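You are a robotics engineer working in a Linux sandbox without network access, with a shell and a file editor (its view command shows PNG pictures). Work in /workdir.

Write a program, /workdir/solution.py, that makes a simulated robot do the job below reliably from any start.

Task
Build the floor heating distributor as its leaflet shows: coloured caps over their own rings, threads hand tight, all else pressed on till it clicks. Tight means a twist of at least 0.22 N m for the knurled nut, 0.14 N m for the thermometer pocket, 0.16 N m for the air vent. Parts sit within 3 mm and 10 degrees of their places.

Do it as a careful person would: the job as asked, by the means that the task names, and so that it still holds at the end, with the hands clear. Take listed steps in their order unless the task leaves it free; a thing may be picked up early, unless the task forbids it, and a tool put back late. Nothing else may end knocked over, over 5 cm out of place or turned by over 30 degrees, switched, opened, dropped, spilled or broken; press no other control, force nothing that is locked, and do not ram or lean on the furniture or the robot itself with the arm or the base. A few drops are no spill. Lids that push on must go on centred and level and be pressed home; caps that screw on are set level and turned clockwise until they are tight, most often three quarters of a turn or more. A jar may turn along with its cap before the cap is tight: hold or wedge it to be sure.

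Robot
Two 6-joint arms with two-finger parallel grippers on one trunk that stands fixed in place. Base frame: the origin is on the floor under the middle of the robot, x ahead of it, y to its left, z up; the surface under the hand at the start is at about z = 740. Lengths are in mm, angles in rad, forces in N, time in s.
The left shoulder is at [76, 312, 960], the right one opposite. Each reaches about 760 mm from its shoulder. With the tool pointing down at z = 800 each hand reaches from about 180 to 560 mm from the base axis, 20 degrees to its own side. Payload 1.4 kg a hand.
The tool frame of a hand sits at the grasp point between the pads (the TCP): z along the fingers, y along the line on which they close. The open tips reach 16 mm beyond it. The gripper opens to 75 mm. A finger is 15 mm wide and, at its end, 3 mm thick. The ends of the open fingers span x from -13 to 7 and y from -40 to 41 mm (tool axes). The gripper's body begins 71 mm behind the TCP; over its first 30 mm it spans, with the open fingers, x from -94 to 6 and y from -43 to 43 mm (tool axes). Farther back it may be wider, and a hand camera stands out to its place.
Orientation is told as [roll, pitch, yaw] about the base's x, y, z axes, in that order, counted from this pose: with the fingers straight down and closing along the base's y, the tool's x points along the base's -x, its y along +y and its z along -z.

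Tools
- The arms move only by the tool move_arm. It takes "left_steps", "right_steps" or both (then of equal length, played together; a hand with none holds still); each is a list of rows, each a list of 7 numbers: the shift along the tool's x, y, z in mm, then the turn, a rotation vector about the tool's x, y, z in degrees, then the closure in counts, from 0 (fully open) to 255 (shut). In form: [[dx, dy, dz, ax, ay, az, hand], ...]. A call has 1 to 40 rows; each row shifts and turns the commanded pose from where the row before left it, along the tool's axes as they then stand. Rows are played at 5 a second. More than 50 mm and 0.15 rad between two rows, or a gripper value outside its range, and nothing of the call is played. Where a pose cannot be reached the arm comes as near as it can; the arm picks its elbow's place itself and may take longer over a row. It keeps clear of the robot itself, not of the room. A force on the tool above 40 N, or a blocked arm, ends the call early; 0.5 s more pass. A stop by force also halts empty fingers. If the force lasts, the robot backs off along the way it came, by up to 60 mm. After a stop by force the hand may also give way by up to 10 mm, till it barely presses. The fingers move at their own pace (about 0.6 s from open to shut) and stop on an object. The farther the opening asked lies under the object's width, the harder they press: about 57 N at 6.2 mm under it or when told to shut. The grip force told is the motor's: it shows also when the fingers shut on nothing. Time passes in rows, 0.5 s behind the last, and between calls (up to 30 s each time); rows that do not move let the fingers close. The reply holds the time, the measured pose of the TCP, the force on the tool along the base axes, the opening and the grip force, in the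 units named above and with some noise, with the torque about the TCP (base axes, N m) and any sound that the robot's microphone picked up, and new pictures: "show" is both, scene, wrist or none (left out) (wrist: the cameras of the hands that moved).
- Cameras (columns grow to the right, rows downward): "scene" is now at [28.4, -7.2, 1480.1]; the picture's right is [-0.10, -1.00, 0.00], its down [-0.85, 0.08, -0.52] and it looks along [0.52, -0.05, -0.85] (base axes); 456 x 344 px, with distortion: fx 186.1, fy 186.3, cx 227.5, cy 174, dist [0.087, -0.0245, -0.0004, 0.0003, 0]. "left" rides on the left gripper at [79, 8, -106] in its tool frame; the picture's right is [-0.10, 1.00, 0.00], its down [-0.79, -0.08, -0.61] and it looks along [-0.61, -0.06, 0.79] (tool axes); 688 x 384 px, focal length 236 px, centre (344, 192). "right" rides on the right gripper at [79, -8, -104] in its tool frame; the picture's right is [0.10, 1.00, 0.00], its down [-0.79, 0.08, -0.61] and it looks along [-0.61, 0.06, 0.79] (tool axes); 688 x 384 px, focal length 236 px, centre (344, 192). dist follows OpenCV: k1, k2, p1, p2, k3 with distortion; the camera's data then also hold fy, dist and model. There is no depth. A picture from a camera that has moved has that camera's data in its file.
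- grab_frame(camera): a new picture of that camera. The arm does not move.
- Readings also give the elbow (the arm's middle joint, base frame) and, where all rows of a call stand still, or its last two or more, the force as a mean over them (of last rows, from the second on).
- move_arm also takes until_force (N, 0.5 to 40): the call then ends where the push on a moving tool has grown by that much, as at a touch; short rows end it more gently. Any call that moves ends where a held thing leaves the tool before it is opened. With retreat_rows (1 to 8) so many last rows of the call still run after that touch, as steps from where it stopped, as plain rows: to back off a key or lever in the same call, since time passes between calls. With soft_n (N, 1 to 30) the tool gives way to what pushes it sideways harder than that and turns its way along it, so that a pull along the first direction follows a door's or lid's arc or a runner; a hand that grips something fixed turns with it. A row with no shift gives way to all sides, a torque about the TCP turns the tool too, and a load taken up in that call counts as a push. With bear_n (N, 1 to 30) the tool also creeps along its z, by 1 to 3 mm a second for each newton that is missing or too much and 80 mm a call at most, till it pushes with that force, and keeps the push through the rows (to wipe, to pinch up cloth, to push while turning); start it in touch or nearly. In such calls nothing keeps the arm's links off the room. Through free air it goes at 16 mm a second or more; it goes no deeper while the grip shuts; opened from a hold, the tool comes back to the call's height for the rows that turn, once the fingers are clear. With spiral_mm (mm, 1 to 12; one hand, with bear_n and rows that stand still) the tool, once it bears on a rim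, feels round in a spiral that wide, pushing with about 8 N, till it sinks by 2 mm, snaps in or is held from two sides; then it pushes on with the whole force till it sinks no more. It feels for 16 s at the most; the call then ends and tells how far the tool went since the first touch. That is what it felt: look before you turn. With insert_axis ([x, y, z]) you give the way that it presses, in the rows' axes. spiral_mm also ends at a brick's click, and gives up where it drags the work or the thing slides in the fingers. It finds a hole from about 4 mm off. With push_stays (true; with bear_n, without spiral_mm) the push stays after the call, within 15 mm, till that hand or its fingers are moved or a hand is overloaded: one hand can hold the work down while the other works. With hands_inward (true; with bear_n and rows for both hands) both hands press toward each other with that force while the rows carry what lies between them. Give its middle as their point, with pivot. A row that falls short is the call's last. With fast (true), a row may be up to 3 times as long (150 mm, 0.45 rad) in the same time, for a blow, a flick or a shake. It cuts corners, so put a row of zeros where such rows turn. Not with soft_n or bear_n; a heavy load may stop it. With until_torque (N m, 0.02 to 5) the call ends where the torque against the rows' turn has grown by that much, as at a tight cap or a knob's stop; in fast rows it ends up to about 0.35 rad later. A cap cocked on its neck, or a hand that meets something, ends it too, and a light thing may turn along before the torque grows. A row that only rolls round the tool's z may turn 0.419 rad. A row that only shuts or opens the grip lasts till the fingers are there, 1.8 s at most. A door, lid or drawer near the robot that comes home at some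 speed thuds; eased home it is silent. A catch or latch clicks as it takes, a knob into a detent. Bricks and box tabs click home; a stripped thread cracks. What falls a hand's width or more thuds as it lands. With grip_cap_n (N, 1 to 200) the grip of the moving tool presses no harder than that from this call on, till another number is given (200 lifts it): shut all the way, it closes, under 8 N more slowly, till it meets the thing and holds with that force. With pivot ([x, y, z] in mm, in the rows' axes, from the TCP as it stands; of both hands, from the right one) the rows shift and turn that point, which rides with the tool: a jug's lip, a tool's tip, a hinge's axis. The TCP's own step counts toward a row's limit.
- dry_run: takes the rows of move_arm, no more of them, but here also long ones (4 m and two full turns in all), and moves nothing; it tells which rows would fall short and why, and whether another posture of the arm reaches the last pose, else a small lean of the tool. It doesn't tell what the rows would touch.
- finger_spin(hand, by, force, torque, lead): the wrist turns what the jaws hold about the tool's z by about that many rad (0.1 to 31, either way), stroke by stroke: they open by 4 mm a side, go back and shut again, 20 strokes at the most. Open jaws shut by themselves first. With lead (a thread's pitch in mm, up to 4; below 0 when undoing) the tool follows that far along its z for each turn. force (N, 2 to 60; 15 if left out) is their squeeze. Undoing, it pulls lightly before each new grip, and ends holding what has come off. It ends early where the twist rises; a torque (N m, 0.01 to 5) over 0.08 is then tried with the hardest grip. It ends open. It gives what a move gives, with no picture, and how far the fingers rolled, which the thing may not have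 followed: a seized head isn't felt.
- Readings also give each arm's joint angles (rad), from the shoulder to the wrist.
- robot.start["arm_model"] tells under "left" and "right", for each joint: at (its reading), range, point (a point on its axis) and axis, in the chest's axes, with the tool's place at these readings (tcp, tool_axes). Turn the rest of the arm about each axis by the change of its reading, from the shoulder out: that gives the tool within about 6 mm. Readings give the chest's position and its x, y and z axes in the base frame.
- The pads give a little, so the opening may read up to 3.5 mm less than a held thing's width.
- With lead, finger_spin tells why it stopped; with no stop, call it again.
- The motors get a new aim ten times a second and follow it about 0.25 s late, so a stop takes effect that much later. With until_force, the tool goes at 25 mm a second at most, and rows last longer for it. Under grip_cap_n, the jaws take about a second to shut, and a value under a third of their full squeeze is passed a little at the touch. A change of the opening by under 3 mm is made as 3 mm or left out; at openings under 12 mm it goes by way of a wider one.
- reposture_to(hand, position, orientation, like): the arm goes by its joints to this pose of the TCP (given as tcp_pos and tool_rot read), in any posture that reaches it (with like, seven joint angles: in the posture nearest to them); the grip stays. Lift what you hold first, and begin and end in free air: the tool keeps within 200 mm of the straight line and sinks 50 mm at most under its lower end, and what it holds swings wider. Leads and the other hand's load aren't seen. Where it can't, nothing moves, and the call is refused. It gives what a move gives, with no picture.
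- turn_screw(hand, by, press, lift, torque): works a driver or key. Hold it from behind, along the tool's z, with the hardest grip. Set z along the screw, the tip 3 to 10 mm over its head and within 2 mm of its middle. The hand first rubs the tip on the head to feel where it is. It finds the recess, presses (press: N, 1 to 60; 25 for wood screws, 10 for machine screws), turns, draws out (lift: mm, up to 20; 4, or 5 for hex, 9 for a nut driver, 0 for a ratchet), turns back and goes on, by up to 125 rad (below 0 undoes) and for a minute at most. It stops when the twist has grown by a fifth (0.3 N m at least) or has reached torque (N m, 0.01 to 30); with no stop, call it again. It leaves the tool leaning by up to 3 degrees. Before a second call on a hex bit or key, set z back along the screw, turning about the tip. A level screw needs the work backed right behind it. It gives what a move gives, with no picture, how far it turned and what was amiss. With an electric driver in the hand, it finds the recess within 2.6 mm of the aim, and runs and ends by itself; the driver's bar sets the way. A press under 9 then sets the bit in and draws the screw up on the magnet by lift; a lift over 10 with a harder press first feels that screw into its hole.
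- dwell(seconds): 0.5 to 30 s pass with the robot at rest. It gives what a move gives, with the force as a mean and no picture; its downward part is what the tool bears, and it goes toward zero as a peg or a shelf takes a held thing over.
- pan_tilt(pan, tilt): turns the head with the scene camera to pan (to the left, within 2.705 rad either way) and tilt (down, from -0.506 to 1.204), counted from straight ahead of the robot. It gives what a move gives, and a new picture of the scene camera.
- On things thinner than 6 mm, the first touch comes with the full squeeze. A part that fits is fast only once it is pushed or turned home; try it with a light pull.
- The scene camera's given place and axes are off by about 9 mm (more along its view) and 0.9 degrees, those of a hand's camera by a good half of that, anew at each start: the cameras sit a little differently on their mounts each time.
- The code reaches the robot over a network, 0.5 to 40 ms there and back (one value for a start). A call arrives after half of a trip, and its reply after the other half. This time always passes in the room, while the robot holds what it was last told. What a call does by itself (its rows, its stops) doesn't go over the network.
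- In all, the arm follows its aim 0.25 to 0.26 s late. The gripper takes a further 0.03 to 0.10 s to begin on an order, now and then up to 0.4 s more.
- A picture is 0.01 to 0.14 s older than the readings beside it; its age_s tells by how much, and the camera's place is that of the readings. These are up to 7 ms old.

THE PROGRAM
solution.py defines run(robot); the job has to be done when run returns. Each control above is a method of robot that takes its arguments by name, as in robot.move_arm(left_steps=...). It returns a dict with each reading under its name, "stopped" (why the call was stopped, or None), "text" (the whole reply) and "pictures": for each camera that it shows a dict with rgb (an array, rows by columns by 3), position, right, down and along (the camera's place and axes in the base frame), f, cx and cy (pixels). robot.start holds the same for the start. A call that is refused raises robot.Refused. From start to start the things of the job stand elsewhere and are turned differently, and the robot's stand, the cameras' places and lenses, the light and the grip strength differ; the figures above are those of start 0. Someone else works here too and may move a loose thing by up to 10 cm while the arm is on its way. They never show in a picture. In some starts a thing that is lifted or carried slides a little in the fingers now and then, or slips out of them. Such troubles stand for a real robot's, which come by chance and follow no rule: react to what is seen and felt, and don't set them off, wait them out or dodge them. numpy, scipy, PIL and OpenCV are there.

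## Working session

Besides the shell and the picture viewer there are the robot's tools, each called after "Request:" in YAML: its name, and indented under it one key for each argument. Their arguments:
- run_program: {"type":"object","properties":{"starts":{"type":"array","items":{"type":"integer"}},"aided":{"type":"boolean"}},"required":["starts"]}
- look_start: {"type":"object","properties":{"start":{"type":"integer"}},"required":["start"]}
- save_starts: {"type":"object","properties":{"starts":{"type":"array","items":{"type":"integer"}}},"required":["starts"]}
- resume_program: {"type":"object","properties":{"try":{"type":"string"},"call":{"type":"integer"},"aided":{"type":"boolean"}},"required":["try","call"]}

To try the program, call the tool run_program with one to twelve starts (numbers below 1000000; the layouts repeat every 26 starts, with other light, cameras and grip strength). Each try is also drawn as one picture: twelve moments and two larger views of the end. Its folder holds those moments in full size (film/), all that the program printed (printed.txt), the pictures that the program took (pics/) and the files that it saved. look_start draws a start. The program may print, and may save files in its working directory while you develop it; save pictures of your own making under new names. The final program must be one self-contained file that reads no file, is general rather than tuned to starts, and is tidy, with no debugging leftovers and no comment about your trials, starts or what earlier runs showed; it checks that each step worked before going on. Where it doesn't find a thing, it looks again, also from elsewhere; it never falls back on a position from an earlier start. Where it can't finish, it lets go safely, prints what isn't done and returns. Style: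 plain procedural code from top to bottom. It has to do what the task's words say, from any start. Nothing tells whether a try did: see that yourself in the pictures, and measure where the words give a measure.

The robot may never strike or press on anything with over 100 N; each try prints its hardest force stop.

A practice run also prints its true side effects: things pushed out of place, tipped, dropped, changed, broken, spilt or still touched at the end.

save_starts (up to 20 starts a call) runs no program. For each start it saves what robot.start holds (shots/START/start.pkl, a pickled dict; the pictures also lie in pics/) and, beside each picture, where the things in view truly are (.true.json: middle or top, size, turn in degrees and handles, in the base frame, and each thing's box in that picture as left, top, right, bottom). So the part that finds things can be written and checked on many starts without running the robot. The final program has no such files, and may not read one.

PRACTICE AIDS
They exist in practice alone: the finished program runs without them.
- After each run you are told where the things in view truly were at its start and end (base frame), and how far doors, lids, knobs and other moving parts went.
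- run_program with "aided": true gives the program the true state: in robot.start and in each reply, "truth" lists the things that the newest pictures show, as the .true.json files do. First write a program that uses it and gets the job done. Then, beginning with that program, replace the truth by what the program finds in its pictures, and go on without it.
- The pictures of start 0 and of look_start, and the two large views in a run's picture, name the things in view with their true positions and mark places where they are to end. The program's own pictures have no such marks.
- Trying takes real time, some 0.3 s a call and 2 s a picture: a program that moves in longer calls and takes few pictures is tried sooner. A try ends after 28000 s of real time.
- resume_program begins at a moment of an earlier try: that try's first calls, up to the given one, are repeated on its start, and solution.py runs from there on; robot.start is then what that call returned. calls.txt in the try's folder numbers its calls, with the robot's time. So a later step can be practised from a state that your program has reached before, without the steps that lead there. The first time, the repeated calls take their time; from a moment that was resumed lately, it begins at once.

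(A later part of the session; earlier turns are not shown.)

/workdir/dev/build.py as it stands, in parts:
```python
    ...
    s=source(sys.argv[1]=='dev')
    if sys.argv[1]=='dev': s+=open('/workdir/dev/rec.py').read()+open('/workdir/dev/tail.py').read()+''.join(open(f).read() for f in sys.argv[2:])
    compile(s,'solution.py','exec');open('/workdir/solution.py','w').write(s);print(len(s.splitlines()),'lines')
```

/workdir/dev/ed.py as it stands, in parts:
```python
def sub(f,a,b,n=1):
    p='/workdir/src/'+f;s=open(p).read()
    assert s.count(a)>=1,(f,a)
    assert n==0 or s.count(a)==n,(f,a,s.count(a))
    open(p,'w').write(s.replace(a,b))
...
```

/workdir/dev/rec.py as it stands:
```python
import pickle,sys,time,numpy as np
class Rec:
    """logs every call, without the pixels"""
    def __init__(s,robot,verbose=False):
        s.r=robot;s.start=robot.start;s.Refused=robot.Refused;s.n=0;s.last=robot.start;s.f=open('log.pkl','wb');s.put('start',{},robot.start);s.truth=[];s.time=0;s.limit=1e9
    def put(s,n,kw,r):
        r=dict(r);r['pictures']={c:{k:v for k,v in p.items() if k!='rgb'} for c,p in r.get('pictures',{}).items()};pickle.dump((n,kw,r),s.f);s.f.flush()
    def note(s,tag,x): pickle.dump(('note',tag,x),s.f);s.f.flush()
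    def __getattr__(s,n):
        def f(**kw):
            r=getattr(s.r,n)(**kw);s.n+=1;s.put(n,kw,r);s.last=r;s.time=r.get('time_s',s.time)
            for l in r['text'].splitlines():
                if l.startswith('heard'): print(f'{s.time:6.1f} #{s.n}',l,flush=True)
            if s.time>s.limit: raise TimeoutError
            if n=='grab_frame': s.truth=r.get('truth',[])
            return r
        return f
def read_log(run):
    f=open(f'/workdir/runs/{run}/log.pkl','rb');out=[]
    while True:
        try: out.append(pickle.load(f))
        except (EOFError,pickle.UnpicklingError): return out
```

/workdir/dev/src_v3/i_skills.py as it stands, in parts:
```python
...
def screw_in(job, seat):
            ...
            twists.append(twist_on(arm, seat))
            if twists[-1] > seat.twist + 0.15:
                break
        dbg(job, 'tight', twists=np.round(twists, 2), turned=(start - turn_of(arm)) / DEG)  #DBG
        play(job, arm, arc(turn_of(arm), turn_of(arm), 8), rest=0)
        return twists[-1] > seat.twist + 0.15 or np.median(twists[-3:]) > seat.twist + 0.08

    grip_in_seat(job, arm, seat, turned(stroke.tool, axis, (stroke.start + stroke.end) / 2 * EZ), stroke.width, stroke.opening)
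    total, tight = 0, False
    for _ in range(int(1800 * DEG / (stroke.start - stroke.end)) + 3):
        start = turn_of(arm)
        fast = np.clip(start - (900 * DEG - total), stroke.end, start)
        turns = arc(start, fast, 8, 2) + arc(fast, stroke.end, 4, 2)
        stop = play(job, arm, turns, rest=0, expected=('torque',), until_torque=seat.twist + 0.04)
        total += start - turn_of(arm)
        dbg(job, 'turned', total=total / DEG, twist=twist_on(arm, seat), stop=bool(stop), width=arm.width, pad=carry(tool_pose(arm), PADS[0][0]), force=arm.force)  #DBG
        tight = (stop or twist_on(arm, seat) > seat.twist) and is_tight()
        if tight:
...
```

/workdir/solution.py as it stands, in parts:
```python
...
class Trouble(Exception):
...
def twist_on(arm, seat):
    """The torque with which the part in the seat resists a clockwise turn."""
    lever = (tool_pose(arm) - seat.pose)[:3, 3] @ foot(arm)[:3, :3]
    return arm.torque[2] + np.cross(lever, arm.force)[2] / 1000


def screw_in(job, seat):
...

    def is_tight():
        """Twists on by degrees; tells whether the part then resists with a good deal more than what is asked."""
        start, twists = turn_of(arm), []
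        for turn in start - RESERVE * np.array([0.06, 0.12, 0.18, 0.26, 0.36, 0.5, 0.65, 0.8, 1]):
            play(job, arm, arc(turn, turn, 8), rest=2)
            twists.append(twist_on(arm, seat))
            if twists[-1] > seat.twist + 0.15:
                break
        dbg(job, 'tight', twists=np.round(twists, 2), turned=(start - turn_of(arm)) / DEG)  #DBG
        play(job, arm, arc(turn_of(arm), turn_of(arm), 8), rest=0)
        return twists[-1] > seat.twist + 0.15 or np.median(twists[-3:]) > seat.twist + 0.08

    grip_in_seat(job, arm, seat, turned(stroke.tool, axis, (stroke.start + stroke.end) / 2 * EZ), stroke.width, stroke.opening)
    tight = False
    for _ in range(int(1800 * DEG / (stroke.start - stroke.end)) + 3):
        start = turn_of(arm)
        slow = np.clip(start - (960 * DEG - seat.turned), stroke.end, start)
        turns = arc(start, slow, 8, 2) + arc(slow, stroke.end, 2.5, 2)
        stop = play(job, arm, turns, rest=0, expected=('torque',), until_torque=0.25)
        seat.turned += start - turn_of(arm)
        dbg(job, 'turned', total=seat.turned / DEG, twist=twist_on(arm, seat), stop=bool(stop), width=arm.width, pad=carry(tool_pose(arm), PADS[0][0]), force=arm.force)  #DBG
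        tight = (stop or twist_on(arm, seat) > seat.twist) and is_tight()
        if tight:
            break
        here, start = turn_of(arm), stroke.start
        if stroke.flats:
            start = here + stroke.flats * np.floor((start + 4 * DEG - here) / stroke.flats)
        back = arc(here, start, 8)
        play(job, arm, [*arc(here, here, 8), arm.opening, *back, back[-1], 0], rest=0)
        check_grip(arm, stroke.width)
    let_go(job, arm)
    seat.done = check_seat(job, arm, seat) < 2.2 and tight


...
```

```bash
cd /workdir; cat dev/summ.py; for s in 0 1 11 12 13 14 18 19 21 24 3 7; do echo == $s; grep -E "snap|click|done|check_seat|trouble|tight" runs/019_start$s/out.txt | grep -v "clicked=False" | cut -c1-170 | tail -22; done | head -150
```

```text
import sys,re
for f in sys.argv[1:]:
    L=open(f).read().splitlines();t0=0;line='';picks=tries=0;tr=[]
    for l in L:
        m=re.match(r'\s*([\d.]+) #(\d+) (\w+) (.*)',l)
        if m:
            t,n,tag,rest=float(m[1]),m[2],m[3],m[4]
            if tag=='survey': t0=t
            picks+=tag=='set_down';tries+=tag=='aimed'
            if tag=='done': line+=f" {rest[5:7]}{t-t0:.0f}"+(f's{picks}' if picks else '')+(f'x{tries}' if tries!=1 else '');t0=t;picks=tries=0
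            if tag=='trouble': tr.append(f'#{n} {rest[5:60]}')
        elif l.startswith(('FAKE','Traceback','Not done','Stopped','While')): tr.append(l[:80])
        elif l.startswith('END'): line+=' '+l
    print(f.split('/')[-2],line);[print('     ',x) for x in tr[:40]]
== 0
 139.2 #84 check_seat kind=vent mark=0.80 off=[ 0.12 -0.1   5.31  0.   -0.03  0.07] TRUE-EST=[0.  0.  4.7] t0 y170.0
 141.9 #86 check_seat kind=vent mark=0.77 off=[-1.84 -0.33  4.04 -0.01  0.04 -0.23] TRUE-EST=[0.  0.  4.7] t0 y170.0
 171.3 #104 tight twists=[-0.    0.07  0.07 -0.01  0.08  0.06  0.1   0.11  0.1 ] turned=9.15
 270.6 #130 tight twists=[0.07 0.27 0.29 0.22 0.76] turned=1.63
 274.5 #134 check_seat kind=vent mark=0.76 off=[-2.8   0.66 -0.01  0.    0.02 -0.23] TRUE-EST=[-1.   0.  -0.3] t0 y170.0
 274.5 #134 done kind=vent
 317.9 #163 heard: snap
 317.9 #163 push force=23 read=[ 0.7 -0.3 26.7] moved=[ -9.    -0.12 -21.43] lag=[ 0.06  2.28  2.3  19.05 -0.58  0.18] off=[ 0.11  1.03  1.58  0.2  -0.04 -0.1 ] stop=None
 323.1 #167 check_seat kind=tip mark=1.01 off=[-0.14 -0.13  0.49 -0.   -0.01 -0.  ] TRUE-EST=[-1.   0.   0.5] t0 y160.0
 323.1 #167 done kind=tip
 398.6 #211 heard: snap
 398.6 #211 push force=15 read=[11.4 -2.9 13.5] moved=[ -7.31  -1.64 -13.19] lag=[-0.06  1.65  1.02 16.05 -1.23 -0.02] off=[ 0.08  0.64  0.4   1.16 -1.04 -0.1 ] stop=None
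 403.9 #215 check_seat kind=handle mark=0.84 off=[ 2.29 -0.21 -0.38  0.01 -0.03  0.01] TRUE-EST=[-1.   0.   0.6] t0 y91.0
 403.9 #215 done kind=handle
== 1
 143.9 #89 check_seat kind=pocket mark=0.83 off=[ 0.12  0.19  5.01  0.   -0.01 -0.02] TRUE-EST=[0.  0.  5.6] t0 y119.0
 146.1 #91 check_seat kind=pocket mark=1.08 off=[ 0.65  0.17  4.7   0.01 -0.   -0.02] TRUE-EST=[0.  0.  5.6] t0 y119.0
 267.9 #138 tight twists=[0.08 0.09 0.09 0.12 0.1  0.16 0.16 0.12 0.15] turned=9.55
 292.5 #146 tight twists=[0.11 0.21 0.46] turned=0.35
 296.0 #150 check_seat kind=pocket mark=1.15 off=[ 0.22 -0.07  0.11  0.01  0.01 -0.03] TRUE-EST=[-1.   0.   0.6] t0 y118.0
 296.0 #150 done kind=pocket
 339.1 #181 heard: snap
 339.1 #181 push force=23 read=[ 6.1 -4.8 23. ] moved=[ -7.82   4.18 -24.83] lag=[ 0.05  1.88  1.92 16.72  0.62  0.24] off=[-0.45  2.24  0.24  0.6  -0.99 -0.19] stop=None
 344.1 #185 check_seat kind=dial mark=0.50 off=[ 1.27  0.24  0.91  0.   -0.03 -0.02] TRUE-EST=[-1.   0.   1.6] t1 y162.0
 344.1 #185 done kind=dial
 389.4 #206 trouble text=the part is not where it was
 438.4 #234 heard: snap
 438.4 #234 push force=19 read=[ 1.4 -0.8 21.1] moved=[ -6.61   2.01 -15.57] lag=[ 0.06  1.74  1.48 17.23 -1.63  0.3 ] off=[-0.24  1.25 -0.4   2.03 -0.67 -0.12] stop=None
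 443.9 #238 check_seat kind=handle mark=0.79 off=[ 1.69 -0.04 -0.22  0.   -0.02  0.  ] TRUE-EST=[-1.   0.   0.6] t0 y90.0
 443.9 #238 done kind=handle
== 11
  90.0 #50 trouble text=the part is not where it was
 113.2 #64 trouble text=the fingers are held up
 172.3 #107 check_seat kind=pocket mark=1.03 off=[ 0.46 -0.07  4.87 -0.   -0.    0.5 ] TRUE-EST=[0.  0.  5.6] t0 y149.0
 174.3 #109 check_seat kind=pocket mark=1.13 off=[-0.36 -0.47  4.92 -0.01  0.01  0.49] TRUE-EST=[0.  0.  5.6] t0 y149.0
 281.3 #140 tight twists=[-0.    0.15  0.14  0.2   0.28  0.36] turned=2.85
 284.8 #144 check_seat kind=pocket mark=0.93 off=[-0.02 -0.63  0.49 -0.01  0.    0.51] TRUE-EST=[-1.   0.   0.6] t0 y149.0
 284.8 #144 done kind=pocket
 349.1 #186 trouble text=stopped in row 5 (left hand): the held thing left the tool; the commanded pose is now the measured one
 401.9 #219 heard: snap
 401.9 #219 push force=23 read=[ 1.4 -0.1 23.1] moved=[ -7.11   1.66 -18.39] lag=[-0.08  1.69  1.34 12.7   0.01  0.18] off=[ 0.08  1.44  1.1  -0.4   0.23 -0.27] stop=None
 406.4 #223 check_seat kind=dial mark=0.64 off=[ 0.58 -0.    0.49  0.    0.02  0.04] TRUE-EST=[0.  0.  1.6] t1 y91.0
 406.4 #223 done kind=dial
 482.7 #269 heard: snap
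 482.7 #269 push force=19 read=[ 0.2  0.  24.4] moved=[ -4.73   0.14 -10.21] lag=[ 0.03  1.64  1.29  7.44  0.05 -0.01] off=[-0.2   1.01  0.17  0.34 -0.74  0.03] stop=None
 487.0 #273 check_seat kind=handle mark=0.84 off=[ 2.55 -0.3  -1.63 -0.01 -0.07  0.01]
 487.0 #273 done kind=handle
== 12
 144.0 #78 check_seat kind=vent mark=0.74 off=[-0.1   0.05  4.5   0.    0.01 -0.37] TRUE-EST=[0.  0.  4.7] t0 y-172.0
 146.3 #80 check_seat kind=vent mark=0.64 off=[-0.19  0.18  4.32  0.    0.01  0.32] TRUE-EST=[0.  0.  4.7] t0 y-172.0
 260.4 #108 tight twists=[0.28 0.31 0.67] turned=0.91
 263.7 #112 check_seat kind=vent mark=0.45 off=[-3.77  1.31  2.1  -0.02 -0.02  0.1 ] TRUE-EST=[-1.   0.  -0.3] t0 y-172.0
 263.7 #112 done kind=vent
 355.7 #159 heard: snap
 355.7 #159 push force=19 read=[ 4.9  1.8 20. ] moved=[ -6.34  -1.29 -14.28] lag=[-0.03  1.86  0.9  20.26  0.31 -0.21] off=[ 0.1   0.74  1.5  -1.01  0.18  0.23] stop=None
 360.7 #163 check_seat kind=tip mark=0.96 off=[-0.12  0.01  0.1   0.   -0.01  0.08] TRUE-EST=[-1.   0.   0.5] t0 y3.0
 360.7 #163 done kind=tip
 427.2 #202 heard: snap
 427.2 #202 push force=10 read=[ 4.2 -0.9 11.2] moved=[-1.45  0.76 -4.98] lag=[ 0.08  0.65  0.86  5.84 -0.26 -0.13] off=[-0.08  0.54 -0.08  0.14 -0.03  0.14] stop=None cl
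 431.4 #206 check_seat kind=handle mark=0.87 off=[ 2.09 -0.32 -1.01 -0.01 -0.06 -0.  ] TRUE-EST=[0.  0.  0.6] t0 y-90.0
 431.4 #206 done kind=handle
== 13
 102.8 #58 trouble text=stopped in row 28 (right hand): the held thing left the tool; the commanded pose is now the measured one
 146.2 #85 check_seat kind=vent mark=0.85 off=[-0.66 -0.31  5.59  0.   -0.03  0.04] TRUE-EST=[0.  0.  4.7] t0 y100.0
 148.7 #87 check_seat kind=vent mark=0.85 off=[-0.04 -0.24  5.16  0.   -0.03  0.16] TRUE-EST=[0.  0.  4.7] t0 y100.0
 263.9 #118 tight twists=[-0.07  0.13  0.23  0.27  0.24  0.28  0.38] turned=5.11
 267.2 #122 check_seat kind=vent mark=0.79 off=[-0.39  0.12  1.02  0.01 -0.04  0.06] TRUE-EST=[-1.  -1.  -0.3] t0 y100.0
 267.2 #122 done kind=vent
 273.6 #124 trouble text=the part is not where it was
 368.3 #178 heard: snap
 368.3 #178 push force=23 read=[ 2.   1.5 24.4] moved=[ -7.87  -2.   -19.83] lag=[-0.07  1.94  1.48 18.14  0.68 -0.26] off=[-0.09  1.59  0.31  1.11  0.14  0.07] stop=None
 373.4 #182 check_seat kind=tip mark=0.87 off=[-0.9  -0.23  0.74  0.01 -0.02 -0.01] TRUE-EST=[-1.  -1.   0.5] t0 y138.0
 373.4 #182 done kind=tip
 449.9 #226 heard: snap
 449.9 #226 push force=27 read=[ 7.7 -1.8 28. ] moved=[ -8.95   1.51 -23.15] lag=[ 0.06  2.9   1.31 21.35 -2.99  0.93] off=[-0.35  1.09  2.62 -2.1  -1.85 -0.44] stop=None
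 455.7 #230 check_seat kind=handle mark=0.77 off=[ 1.75 -0.23 -0.48  0.   -0.03 -0.  ] TRUE-EST=[-1.  -1.   0.6] t0 y-90.0
 455.7 #230 done kind=handle
== 14
 166.7 #96 check_seat kind=handle mark=0.80 off=[ 2.13 -0.06  0.63 -0.   -0.05  0.02]
 168.6 #98 check_seat kind=handle mark=0.83 off=[ 2.5  -0.39  0.2  -0.01 -0.07  0.01]
 181.1 #107 heard: snap
 181.1 #107 push force=19 read=[ 3.6 -1.3 22.4] moved=[ -7.81  -0.29 -12.36] lag=[-0.08  2.33  0.41 11.1  -0.92  0.12] off=[ 0.16  0.21  1.97 -0.61 -0.12 -0.12] stop=None
 185.7 #111 check_seat kind=handle mark=0.87 off=[ 2.46 -0.47 -1.26 -0.02 -0.07  0.  ]
 185.7 #111 done kind=handle
 223.1 #136 trouble text=stopped in row 5 (left hand): the held thing left the tool; the commanded pose is now the measured one
 267.7 #166 check_seat kind=pocket mark=0.84 off=[ 0.1   0.01  5.07  0.   -0.   -0.2 ] TRUE-EST=[-1.   0.   5.6] t0 y49.0
 270.1 #168 check_seat kind=pocket mark=0.82 off=[-0.64 -0.29  5.22 -0.   -0.   -0.22] TRUE-EST=[-1.   0.   5.6] t0 y49.0
 401.3 #218 tight twists=[0.13 0.14 0.16 0.12 0.2  0.25 0.25 0.22 0.23] turned=9.00
 404.7 #222 check_seat kind=pocket mark=0.93 off=[ 0.78 -0.34  0.33 -0.    0.   -0.03] TRUE-EST=[-1.   0.   0.6] t0 y59.0
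 404.7 #222 done kind=pocket
 462.7 #268 heard: snap
 462.7 #268 push force=15 read=[ 1.9 -1.  13.9] moved=[ -3.92   1.41 -13.38] lag=[ 0.13  0.82  1.5  11.7  -0.62 -0.02] off=[-0.09  0.95  0.82 -0.57 -0.3  -0.1 ] stop=None
 467.3 #272 check_seat kind=dial mark=0.46 off=[ 1.33  0.27  1.1  -0.   -0.02 -0.14] TRUE-EST=[-1.   0.   1.6] t1 y-97.0
 467.3 #272 done kind=dial
== 18
 111.1 #67 check_seat kind=vent mark=0.84 off=[-0.34 -0.38  5.46  0.02 -0.03 -0.21] TRUE-EST=[0.  0.  4.7] t0 y-144.0
 113.8 #69 check_seat kind=vent mark=0.83 off=[-1.72 -0.95  3.91 -0.02  0.04  0.05] TRUE-EST=[0.  0.  4.7] t0 y-144.0
 218.1 #97 tight twists=[0.3  0.21 0.31] turned=1.46
 221.4 #101 check_seat kind=vent mark=0.78 off=[-2.27  0.59 -0.05 -0.    0.03 -0.54] TRUE-EST=[-2.  -1.  -0.3] t0 y-145.0
 221.4 #101 done kind=vent
 265.8 #130 heard: snap
 265.8 #130 push force=23 read=[ 0.5 -0.6 32.2] moved=[ -8.15  -2.66 -17.81] lag=[-0.03  2.3   2.15 14.18  0.55  0.  ] off=[ 0.1   2.01 -0.95  2.44  0.02 -0.17] stop=None
 270.6 #134 check_seat kind=tip mark=0.91 off=[-0.35 -0.22  0.61  0.   -0.01 -0.03] TRUE-EST=[-2.  -1.   0.5] t0 y91.0
 270.6 #134 done kind=tip
 345.4 #181 heard: snap
 345.4 #181 push force=19 read=[ 0.1  0.1 21.1] moved=[ -3.63  -0.05 -10.45] lag=[ 0.04  2.05  0.37  6.16  0.06 -0.09] off=[-0.17  0.34  1.69 -1.4  -0.52  0.18] stop=None
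 349.6 #185 check_seat kind=handle mark=0.86 off=[ 1.91 -0.65 -1.12 -0.01 -0.05  0.02] TRUE-EST=[ 0.  -1.   0.6] t0 y-89.0
 349.6 #185 done kind=handle
== 19
 132.3 #77 check_seat kind=insert mark=0.84 off=[-0.94 -0.33 -0.12  0.    0.01  0.02] TRUE-EST=[0.  0.  0.3] t0 y47.0
 132.3 #77 done kind=insert
 200.3 #117 heard: snap
 200.3 #117 push force=23 read=[ 3.6 -1.4 27.5] moved=[ -9.37   1.3  -21.92] lag=[ 0.03  2.36  1.4  19.98 -4.43  0.47] off=[-0.07  1.23  1.69 -0.73 -1.17 -0.09] stop=None
 205.6 #121 check_seat kind=handle mark=0.84 off=[-0.46  0.06  0.58  0.01  0.07  0.02]
 205.6 #121 done kind=handle
 271.0 #162 check_seat kind=pocket mark=0.86 off=[ 0.13 -0.24  4.93  0.01 -0.   -0.03] TRUE-EST=[-1.   0.   5.6] t0 y119.0
 285.4 #165 check_seat kind=pocket mark=0.88 off=[-0.19 -0.03  4.91 -0.    0.02 -0.02] TRUE-EST=[-1.   0.   5.6] t0 y119.0
 428.0 #218 tight twists=[0.04 0.16 0.18 0.14 0.21 0.16 0.22 0.22 0.22] turned=8.84
 431.4 #222 check_seat kind=pocket mark=0.76 off=[-1.34  0.44 -0.59  0.05  0.08  0.18] TRUE-EST=[0.  0.  0.6] t0 y130.0
 431.4 #222 done kind=pocket
== 21
 109.6 #67 check_seat kind=vent mark=0.91 off=[-0.09  0.01  4.88  0.01 -0.01 -0.06] TRUE-EST=[0.  0.  4.7] t0 y-82.0
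 112.9 #69 check_seat kind=vent mark=0.81 off=[ 0.14  0.    4.19 -0.01  0.01 -0.38] TRUE-EST=[0.  0.  4.7] t0 y-82.0
 221.4 #102 tight twists=[ 0.03  0.01  0.06  0.01  0.04 -0.01  0.09  0.06  0.02] turned=9.47
 235.9 #107 tight twists=[0.17 0.56] turned=0.29
 239.3 #111 check_seat kind=vent mark=0.74 off=[-0.28 -0.64 -0.13 -0.01  0.01  0.03] TRUE-EST=[-1.   0.  -0.3] t0 y-82.0
 239.3 #111 done kind=vent
 320.8 #157 heard: snap
 320.8 #157 push force=23 read=[-0.7 -0.3 29.2] moved=[ -8.38  -0.25 -21.27] lag=[ 0.03  2.24  1.29 19.65 -0.84 -0.09] off=[ 0.21  1.4   1.29 -0.39 -0.1   0.2 ] stop=None
 326.0 #161 check_seat kind=tip mark=0.90 off=[-0.45  0.08  0.49  0.   -0.01  0.1 ] TRUE-EST=[-1.   0.   0.5] t0 y-112.0
 326.0 #161 done kind=tip
 393.8 #198 heard: snap
 393.8 #198 push force=15 read=[ 3.6 -0.7 19. ] moved=[ -6.11   1.24 -11.39] lag=[ 0.12  1.57  0.95 16.06 -0.46  0.13] off=[-0.16  0.7   0.21  1.11 -0.4  -0.13] stop=None
 398.6 #202 check_seat kind=handle mark=0.81 off=[ 0.39 -0.12  0.18 -0.01  0.   -0.  ] TRUE-EST=[0.  0.  0.6] t0 y90.0
 398.6 #202 done kind=handle
== 24
 106.4 #67 check_seat kind=vent mark=0.92 off=[ 0.23  0.04  4.96  0.01 -0.02 -0.04] TRUE-EST=[1.  0.  4.7] t0 y-79.0
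 109.8 #69 check_seat kind=vent mark=0.85 off=[-0.9  -0.38  4.26 -0.01  0.02  0.06] TRUE-EST=[1.  0.  4.7] t0 y-79.0
 217.8 #97 tight twists=[-0.2  -0.01  0.32] turned=0.26
 221.7 #101 check_seat kind=vent mark=0.79 off=[-2.89  1.05 -0.17  0.    0.01 -0.08] TRUE-EST=[-1.   0.  -0.3] t0 y-77.0
 221.7 #101 done kind=vent
 232.2 #103 trouble text=the part is not where it was
 354.9 #159 heard: snap
 354.9 #159 push force=15 read=[ 4.7  1.3 17.4] moved=[ -5.92  -3.33 -11.14] lag=[ 0.12  1.44  1.3  16.33  0.48  0.18] off=[-0.17  0.45  0.62  0.85 -0.12 -0.17] stop=None
 359.7 #163 check_seat kind=tip mark=0.85 off=[-0.26 -0.2   0.57 -0.   -0.01  0.04] TRUE-EST=[-1.   0.   0.5] t0 y145.0
 359.7 #163 done kind=tip
 428.8 #200 heard: snap
 428.8 #200 push force=10 read=[1.3 0.6 9.4] moved=[-1.38 -2.03 -4.54] lag=[-0.14  0.79  0.57  5.87 -0.1  -0.06] off=[ 0.14  0.37  0.2  -0.2  -0.26  0.07] stop=None click
 433.1 #204 check_seat kind=handle mark=0.88 off=[ 1.68 -0.29 -0.67 -0.01 -0.03  0.  ] TRUE-EST=[0.  0.  0.6] t0 y91.0
```

```bash
cd /workdir; for s in 14 19 11 1 3; do echo == $s; grep -E "turned|stroke|tight" runs/019_start$s/out.txt | cut -c1-200 | (head -1; tail -6); done; ls runs/019_start14
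```

```text
== 14
 267.7 #166 stroke arm=left start=45.00 end=-15.00 tool=[-10.  155.   72.7]t129h0 gain=-0.47
== 19
 271.0 #162 stroke arm=left start=30.00 end=-25.00 tool=[-10.9 155.   71. ]t120h0 gain=-0.95
== 11
 172.3 #107 stroke arm=left start=55.00 end=-65.00 tool=[ -7.9 155.   75. ]t144h0 gain=0.63
== 1
 143.9 #89 stroke arm=left start=20.00 end=-40.00 tool=[ -7.9 155.   75. ]t144h0 gain=-0.09
== 3
 141.2 #87 stroke arm=left start=10.00 end=-45.00 tool=[-10.9 155.   71. ]t120h0 gain=-0.97
calls.txt
film
film.png
log.pkl
out.txt
pics
printed.txt
solution.py
```

```bash
cd /workdir; for s in 14 19 ; do echo == $s; grep -E " turned | stroke | tight " runs/019_start$s/out.txt | cut -c1-160 > /tmp/x.txt; tail -14 /tmp/x.txt; done; cat runs/019_start14/printed.txt | tail -5
```

```text
== 14
 309.4 #185 turned total=330.19 twist=0.03 stop=False width=25.80 pad=[ -0.18 155.51  67.95] force=[ 2.1 -1.2  1.9]
 315.9 #187 turned total=390.42 twist=0.04 stop=False width=25.10 pad=[  0.   156.16  67.86] force=[-0.3  0.8  6.9]
 321.9 #189 turned total=450.86 twist=0.03 stop=False width=25.50 pad=[  0.77 156.32  68.12] force=[ 2.4 -1.8  3.8]
 328.4 #191 turned total=510.99 twist=0.05 stop=False width=25.80 pad=[  1.27 155.94  66.51] force=[ 5.6 -0.8  1.5]
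 334.4 #193 turned total=571.29 twist=0.02 stop=False width=25.50 pad=[  0.02 155.66  66.64] force=[ 4.  -1.1  1. ]
 340.4 #195 turned total=631.65 twist=0.02 stop=False width=25.10 pad=[  0.09 156.04  67.24] force=[ 3.4 -1.3  1.9]
 346.4 #197 turned total=692.10 twist=0.07 stop=False width=25.80 pad=[  1.2  156.1   66.51] force=[ 7.5 -2.3  0.2]
 352.8 #199 turned total=752.18 twist=0.04 stop=False width=25.50 pad=[  0.92 155.95  66.75] force=[ 0.4 -0.2  4.9]
 358.8 #201 turned total=812.66 twist=0.07 stop=False width=24.70 pad=[  0.38 156.44  68.42] force=[ 0.1 -0.2  5.1]
 364.8 #203 turned total=872.83 twist=0.06 stop=False width=25.80 pad=[  0.22 155.37  66.33] force=[ 4.8 -0.8  1.2]
 371.2 #205 turned total=932.75 twist=0.03 stop=False width=25.50 pad=[  1.86 155.31  67.38] force=[ 4.1 -1.8  0.1]
 380.2 #207 turned total=993.17 twist=0.02 stop=False width=24.70 pad=[  2.43 155.9   67.19] force=[ 6.4 -2.4  1.7]
 391.2 #209 turned total=1053.27 twist=0.17 stop=False width=25.50 pad=[  1.27 155.2   66.08] force=[-1.3 -0.7  0.4]
 401.3 #218 tight twists=[0.13 0.14 0.16 0.12 0.2  0.25 0.25 0.22 0.23] turned=9.00
== 19
 336.8 #185 turned total=407.86 twist=0.04 stop=False width=26.00 pad=[ -3.18 156.25  66.58] force=[ 0.4 -0.8  5.3]
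 343.0 #187 turned total=462.18 twist=0.06 stop=False width=25.00 pad=[ -4.09 155.94  66.07] force=[-1.3 -0.2  3.7]
 348.8 #189 turned total=516.69 twist=0.06 stop=False width=26.00 pad=[ -4.18 155.42  66.18] force=[ 6.5 -3.7  0.7]
 354.6 #191 turned total=571.32 twist=0.06 stop=False width=25.00 pad=[ -3.51 156.    65.97] force=[-0.1  0.7  3.2]
 360.9 #193 turned total=625.59 twist=0.08 stop=False width=26.00 pad=[ -4.31 156.13  65.36] force=[-1.4  0.3  2.1]
 366.7 #195 turned total=679.69 twist=0.03 stop=False width=24.90 pad=[ -5.09 156.15  65.88] force=[1.  0.2 4.3]
 372.7 #197 turned total=734.36 twist=0.04 stop=False width=25.80 pad=[ -5.09 156.48  66.4 ] force=[ 2.4 -1.2  2. ]
 378.9 #199 turned total=788.32 twist=0.03 stop=False width=24.90 pad=[ -5.07 156.28  66.09] force=[-3.   2.5  3.8]
 384.7 #201 turned total=842.68 twist=0.07 stop=False width=26.00 pad=[ -4.68 155.54  64.98] force=[ 3.4 -1.5  1.3]
 390.9 #203 turned total=896.77 twist=0.06 stop=False width=24.90 pad=[ -5.08 156.14  65.59] force=[ 5.7 -2.2  1.2]
 396.7 #205 turned total=950.98 twist=-0.01 stop=False width=25.80 pad=[ -5.4  155.95  65.97] force=[-3.9  2.9  4. ]
 406.6 #207 turned total=1004.92 twist=0.04 stop=False width=24.80 pad=[ -5.49 156.35  65.38] force=[-1.3  0.6  2.3]
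 417.6 #209 turned total=1058.89 twist=0.18 stop=False width=25.80 pad=[ -5.06 156.19  66.4 ] force=[ 0.7 -0.6  1.9]
 428.0 #218 tight twists=[0.04 0.16 0.18 0.14 0.21 0.16 0.22 0.22 0.22] turned=8.84
```

```bash
cd /workdir; ls -d runs/01[5-8]_* | tr '\n' ' '; echo; for f in runs/01[678]_*/out.txt; do grep -E " turned | tight | done " $f | grep -B1 -A1 " tight " | grep -E " turned | tight | done " | sed -E 's/ width=.*//; s/^ *[0-9.]+ #[0-9]+ //' | tr '\n' '|' | sed 's/done kind=/=>/g; s/turned total=//g; s/tight twists=//g' | fold -w 400; echo; done | grep -v '^$' | head -60
```

```text
runs/015_start11 runs/016_start1 runs/016_start10 runs/016_start11 runs/016_start2 runs/016_start3 runs/016_start4 runs/016_start5 runs/016_start6 runs/016_start7 runs/016_start8 runs/016_start9 runs/017_start12 runs/017_start13 runs/017_start14 runs/017_start15 runs/017_start16 runs/017_start17 runs/017_start18 runs/017_start19 runs/017_start20 runs/017_start21 runs/017_start22 runs/017_start24 runs/018_start0 runs/018_start1 runs/018_start12 runs/018_start14 runs/018_start18 runs/018_start19 runs/018_start2 runs/018_start3 runs/018_start4 runs/018_start5 runs/018_start7 runs/018_start9 
933.93 twist=-0.08 stop=True|[ 0.06 -0.    0.06  0.06  0.03 -0.01  0.05] turned=9.58|973.45 twist=-0.02 stop=True|[0.09 0.12 0.07 0.07 0.1  0.08 0.09] turned=9.64|1031.00 twist=-0.08 stop=True|[0.11 0.15 0.1  0.11 0.18 0.21 0.17] turned=8.97|1088.17 twist=-0.16 stop=True|[0.22 0.76] turned=0.80|=>vent|
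1114.30 twist=-0.48 stop=True|[0.1  0.44] turned=0.80|=>nut|
1078.51 twist=0.11 stop=True|[0.65] turned=0.88|=>vent|
1099.39 twist=-0.12 stop=True|[0.11 0.24 0.55] turned=1.83|=>pocket|
1077.32 twist=-0.27 stop=True|[0.23 0.88] turned=1.55|=>vent|
1033.99 twist=-0.05 stop=True|[0.04 0.09 0.07 0.09 0.08 0.09 0.08] turned=8.61|1038.86 twist=0.05 stop=False|1097.44 twist=0.82 stop=False|[0.35] turned=0.01|=>pocket|
1104.27 twist=-0.11 stop=True|[0.29 0.56] turned=0.36|=>pocket|
1106.16 twist=-0.15 stop=True|[0.45] turned=0.37|=>pocket|
1102.10 twist=-0.15 stop=True|[0.24 0.32 0.4 ] turned=2.41|=>nut|
1089.66 twist=0.00 stop=True|[0.39] turned=0.64|=>nut|
1084.04 twist=-0.06 stop=True|[0.27 0.76] turned=0.96|=>vent|
1086.03 twist=-0.08 stop=True|[0.22 0.55] turned=0.75|=>nut|
```

```bash
cd /workdir/dev; cat ed.py; cat tail.py; cat build.py; cat > /tmp/e1.py <<'EOF'
import sys; sys.path.insert(0,'/workdir/dev')
from ed import *
sub('i_skills','''    def is_tight():
        """Twists on by degrees; tells whether the part then resists with a good deal more than what is asked."""''','''    def tightness():
        """Twists on by degrees; tells 2 if the part then resists with far more than what is asked, 1 for a good deal more."""''')
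sub('i_skills','''        return twists[-1] > seat.twist + 0.15 or np.median(twists[-3:]) > seat.twist + 0.08''','''        return 2 if twists[-1] > seat.twist + 0.15 else int(np.median(twists[-3:]) > seat.twist + 0.08)''')
sub('i_skills','''    tight = False
''','''    tight = 0
''')
sub('i_skills','''        tight = (stop or twist_on(arm, seat) > seat.twist) and is_tight()
        if tight:
            break''','''        tight += tightness() if stop or tight or twist_on(arm, seat) > seat.twist else 0
        if tight >= 2:
            break''')
sub('i_skills','''< 2.2 and tight''','''< 2.2 and tight > 0''')
EOF
python3 /tmp/e1.py; cd ..; python3 dev/build.py dev; wc -l solution.py
```

```text
def sub(f,a,b,n=1):
    p='/workdir/src/'+f;s=open(p).read()
    assert s.count(a)>=1,(f,a)
    assert n==0 or s.count(a)==n,(f,a,s.count(a))
    open(p,'w').write(s.replace(a,b))
def fn(f,name,new):
    """replace a whole top-level function"""
    import re
    p='/workdir/src/'+f;s=open(p).read()
    i=s.index(f'def {name}(');m=re.search(r'\n\n\n(?=\S)',s[i:]);j=i+m.start()+1 if m else len(s)
    open(p,'w').write(s[:i]+new.strip('\n')+'\n'+s[j:])

import os,traceback
np.set_printoptions(precision=2,suppress=True,linewidth=250)
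def short(n):
    for k,v in (('insert','insert'),('nut','nut'),('pocket','pocket'),('dial','dial'),('air vent','vent'),('vent cap','tip'),('red','red'),('green','green'),('blue','blue'),('yellow','yellow'),('handle','handle')):
        if k in n: return v
    return n
def brief(v):
    if isinstance(v,np.ndarray) and v.shape==(4,4): return f'{v[:3,3].round(1)}t{np.degrees(np.arccos(np.clip(v[2,2],-1,1))):.0f}h{np.degrees(np.arctan2(v[1,2],v[0,2])):.0f}'
    if isinstance(v,(float,np.floating)): return f'{v:.2f}'
    return str(v)
def truths(job):
    off=np.r_[np.round((inverse(job.arms[0].stand)[:2,3]-(40,35))/50)*50+(40,35),749]
    return [(short(t['name']),np.array(t['centre'])-off,t.get('tilt'),t.get('yaw')) for t in job.robot.truth]
def dbg(job,tag,**kw):
    r=job.robot
    if not hasattr(r,'note'): return
    r.note(tag,dict(kw,call=r.n,t=r.time))
    if tag in('look','travel') and not (tag=='travel' and (length(kw['miss'][:3])>4 or kw['legs']>1)): return
    if tag=='found':
        for n,P,m in kw['parts']: print('   ',n,brief(P),'%.2f'%m)
        return
    line=' '.join(f'{k}={brief(v)}' for k,v in kw.items() if not(tag=='see_hold' and k in('before','hold')) and not(tag=='close_on' and k=='tool'))
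    if tag=='see_hold': line+=f" d={middle(KINDS[kw['kind']],kw['hold'])-middle(KINDS[kw['kind']],kw['before'])} a={angle(kw['hold'][:3,2],kw['before'][:3,2])/DEG:.1f}"
    if tag in('see_hold','see_again','check_seat','axis_of'):
        k=KINDS[kw['kind']];P=kw.get('pose') if tag!='check_seat' else next(s for s in job.seats if s.kind is k and not s.done).pose
        c=[(length(x-middle(k,P)),x,t,y) for n,x,t,y in truths(job) if n==k.name]
        if c: d,x,t,y=min(c,key=lambda c:c[0]);line+=f' TRUE-EST={(x-middle(k,P)).round(1)} t{t} y{y}'
    print(f'{r.time:6.1f} #{r.n} {tag}',line,flush=True)
main=run
def run(robot):
    sys.stdout=open('out.txt','w');robot=Rec(robot);t0=time.time()
    try: main(robot)
    except Exception: traceback.print_exc(file=sys.stdout)
    print('END',robot.time,'real',round(time.time()-t0),'cpu',round(time.process_time()),flush=True)
"""build.py final | dev [extra.py]"""
import glob,sys,re
def source(dev):
    out=[]
    for f in sorted(glob.glob('/workdir/src/[a-y]_*.py')):
        for l in open(f).read().splitlines():
            if l.endswith('#DBG'):
                if dev: out.append(l)
            elif l.endswith('#FIN'):
                if not dev: out.append(l[:-4].rstrip())
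            else: out.append(l)
    return '\n'.join(out)+'\n'
if __name__=='__main__':
    s=source(sys.argv[1]=='dev')
    if sys.argv[1]=='dev': s+=open('/workdir/dev/rec.py').read()+open('/workdir/dev/tail.py').read()+''.join(open(f).read() for f in sys.argv[2:])
    compile(s,'solution.py','exec');open('/workdir/solution.py','w').write(s);print(len(s.splitlines()),'lines')
2079 lines
2079 solution.pyTraceback (most recent call last):
  File "/tmp/e1.py", line 3, in <module>
    sub('i_skills','''    def is_tight():
    ~~~^^^^^^^^^^^^^^^^^^^^^^^^^^^^^^^^^^
            """Twists on by degrees; tells whether the part then resists with a good deal more than what is asked."""''','''    def tightness():
            ^^^^^^^^^^^^^^^^^^^^^^^^^^^^^^^^^^^^^^^^^^^^^^^^^^^^^^^^^^^^^^^^^^^^^^^^^^^^^^^^^^^^^^^^^^^^^^^^^^^^^^^^^^^^^^^^^^^^^^^^^^^^^^^^^^^^
            """Twists on by degrees; tells 2 if the part then resists with far more than what is asked, 1 for a good deal more."""''')
            ^^^^^^^^^^^^^^^^^^^^^^^^^^^^^^^^^^^^^^^^^^^^^^^^^^^^^^^^^^^^^^^^^^^^^^^^^^^^^^^^^^^^^^^^^^^^^^^^^^^^^^^^^^^^^^^^^^^^^^^^^^
  File "/workdir/dev/ed.py", line 2, in sub
    p='/workdir/src/'+f;s=open(p).read()
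                          ~~~~^^^
FileNotFoundError: [Errno 2] No such file or directory: '/workdir/src/i_skills'
```

```bash
cd /workdir; sed -i "s/'i_skills'/'i_skills.py'/" /tmp/e1.py; python3 /tmp/e1.py; python3 dev/build.py dev; grep -n "tight" src/i_skills.py; cd dev; (time OMP_NUM_THREADS=1 timeout 550 python3 fake.py 0) 2>&1 | tail -5; tail -3 /tmp/fake0/out.txt
```

```text
2079 lines
280:    """Turns the part in the seat clockwise, stroke by stroke, till it is tight."""
289:    def tightness():
297:        dbg(job, 'tight', twists=np.round(twists, 2), turned=(start - turn_of(arm)) / DEG)  #DBG
302:    tight = 0
310:        tight += tightness() if stop or tight or twist_on(arm, seat) > seat.twist else 0
311:        if tight >= 2:
320:    seat.done = check_seat(job, arm, seat) < 2.2 and tight > 0

real	1m0.885s
user	1m0.689s
sys	0m0.320s
The distributor is built.
END 1816.5 real 61 cpu 61
[('insert', 0), ('insert', 0), ('insert', 0), ('insert', 0), ('nut', np.float64(0.32)), ('nut', np.float64(0.38)), ('nut', np.float64(0.37)), ('nut', np.float64(0.32)), ('red', True), ('yellow', True), ('green', True), ('blue', True), ('pocket', np.float64(0.3)), ('vent', np.float64(0.25)), ('dial', True), ('tip', True), ('handle', True)]
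```

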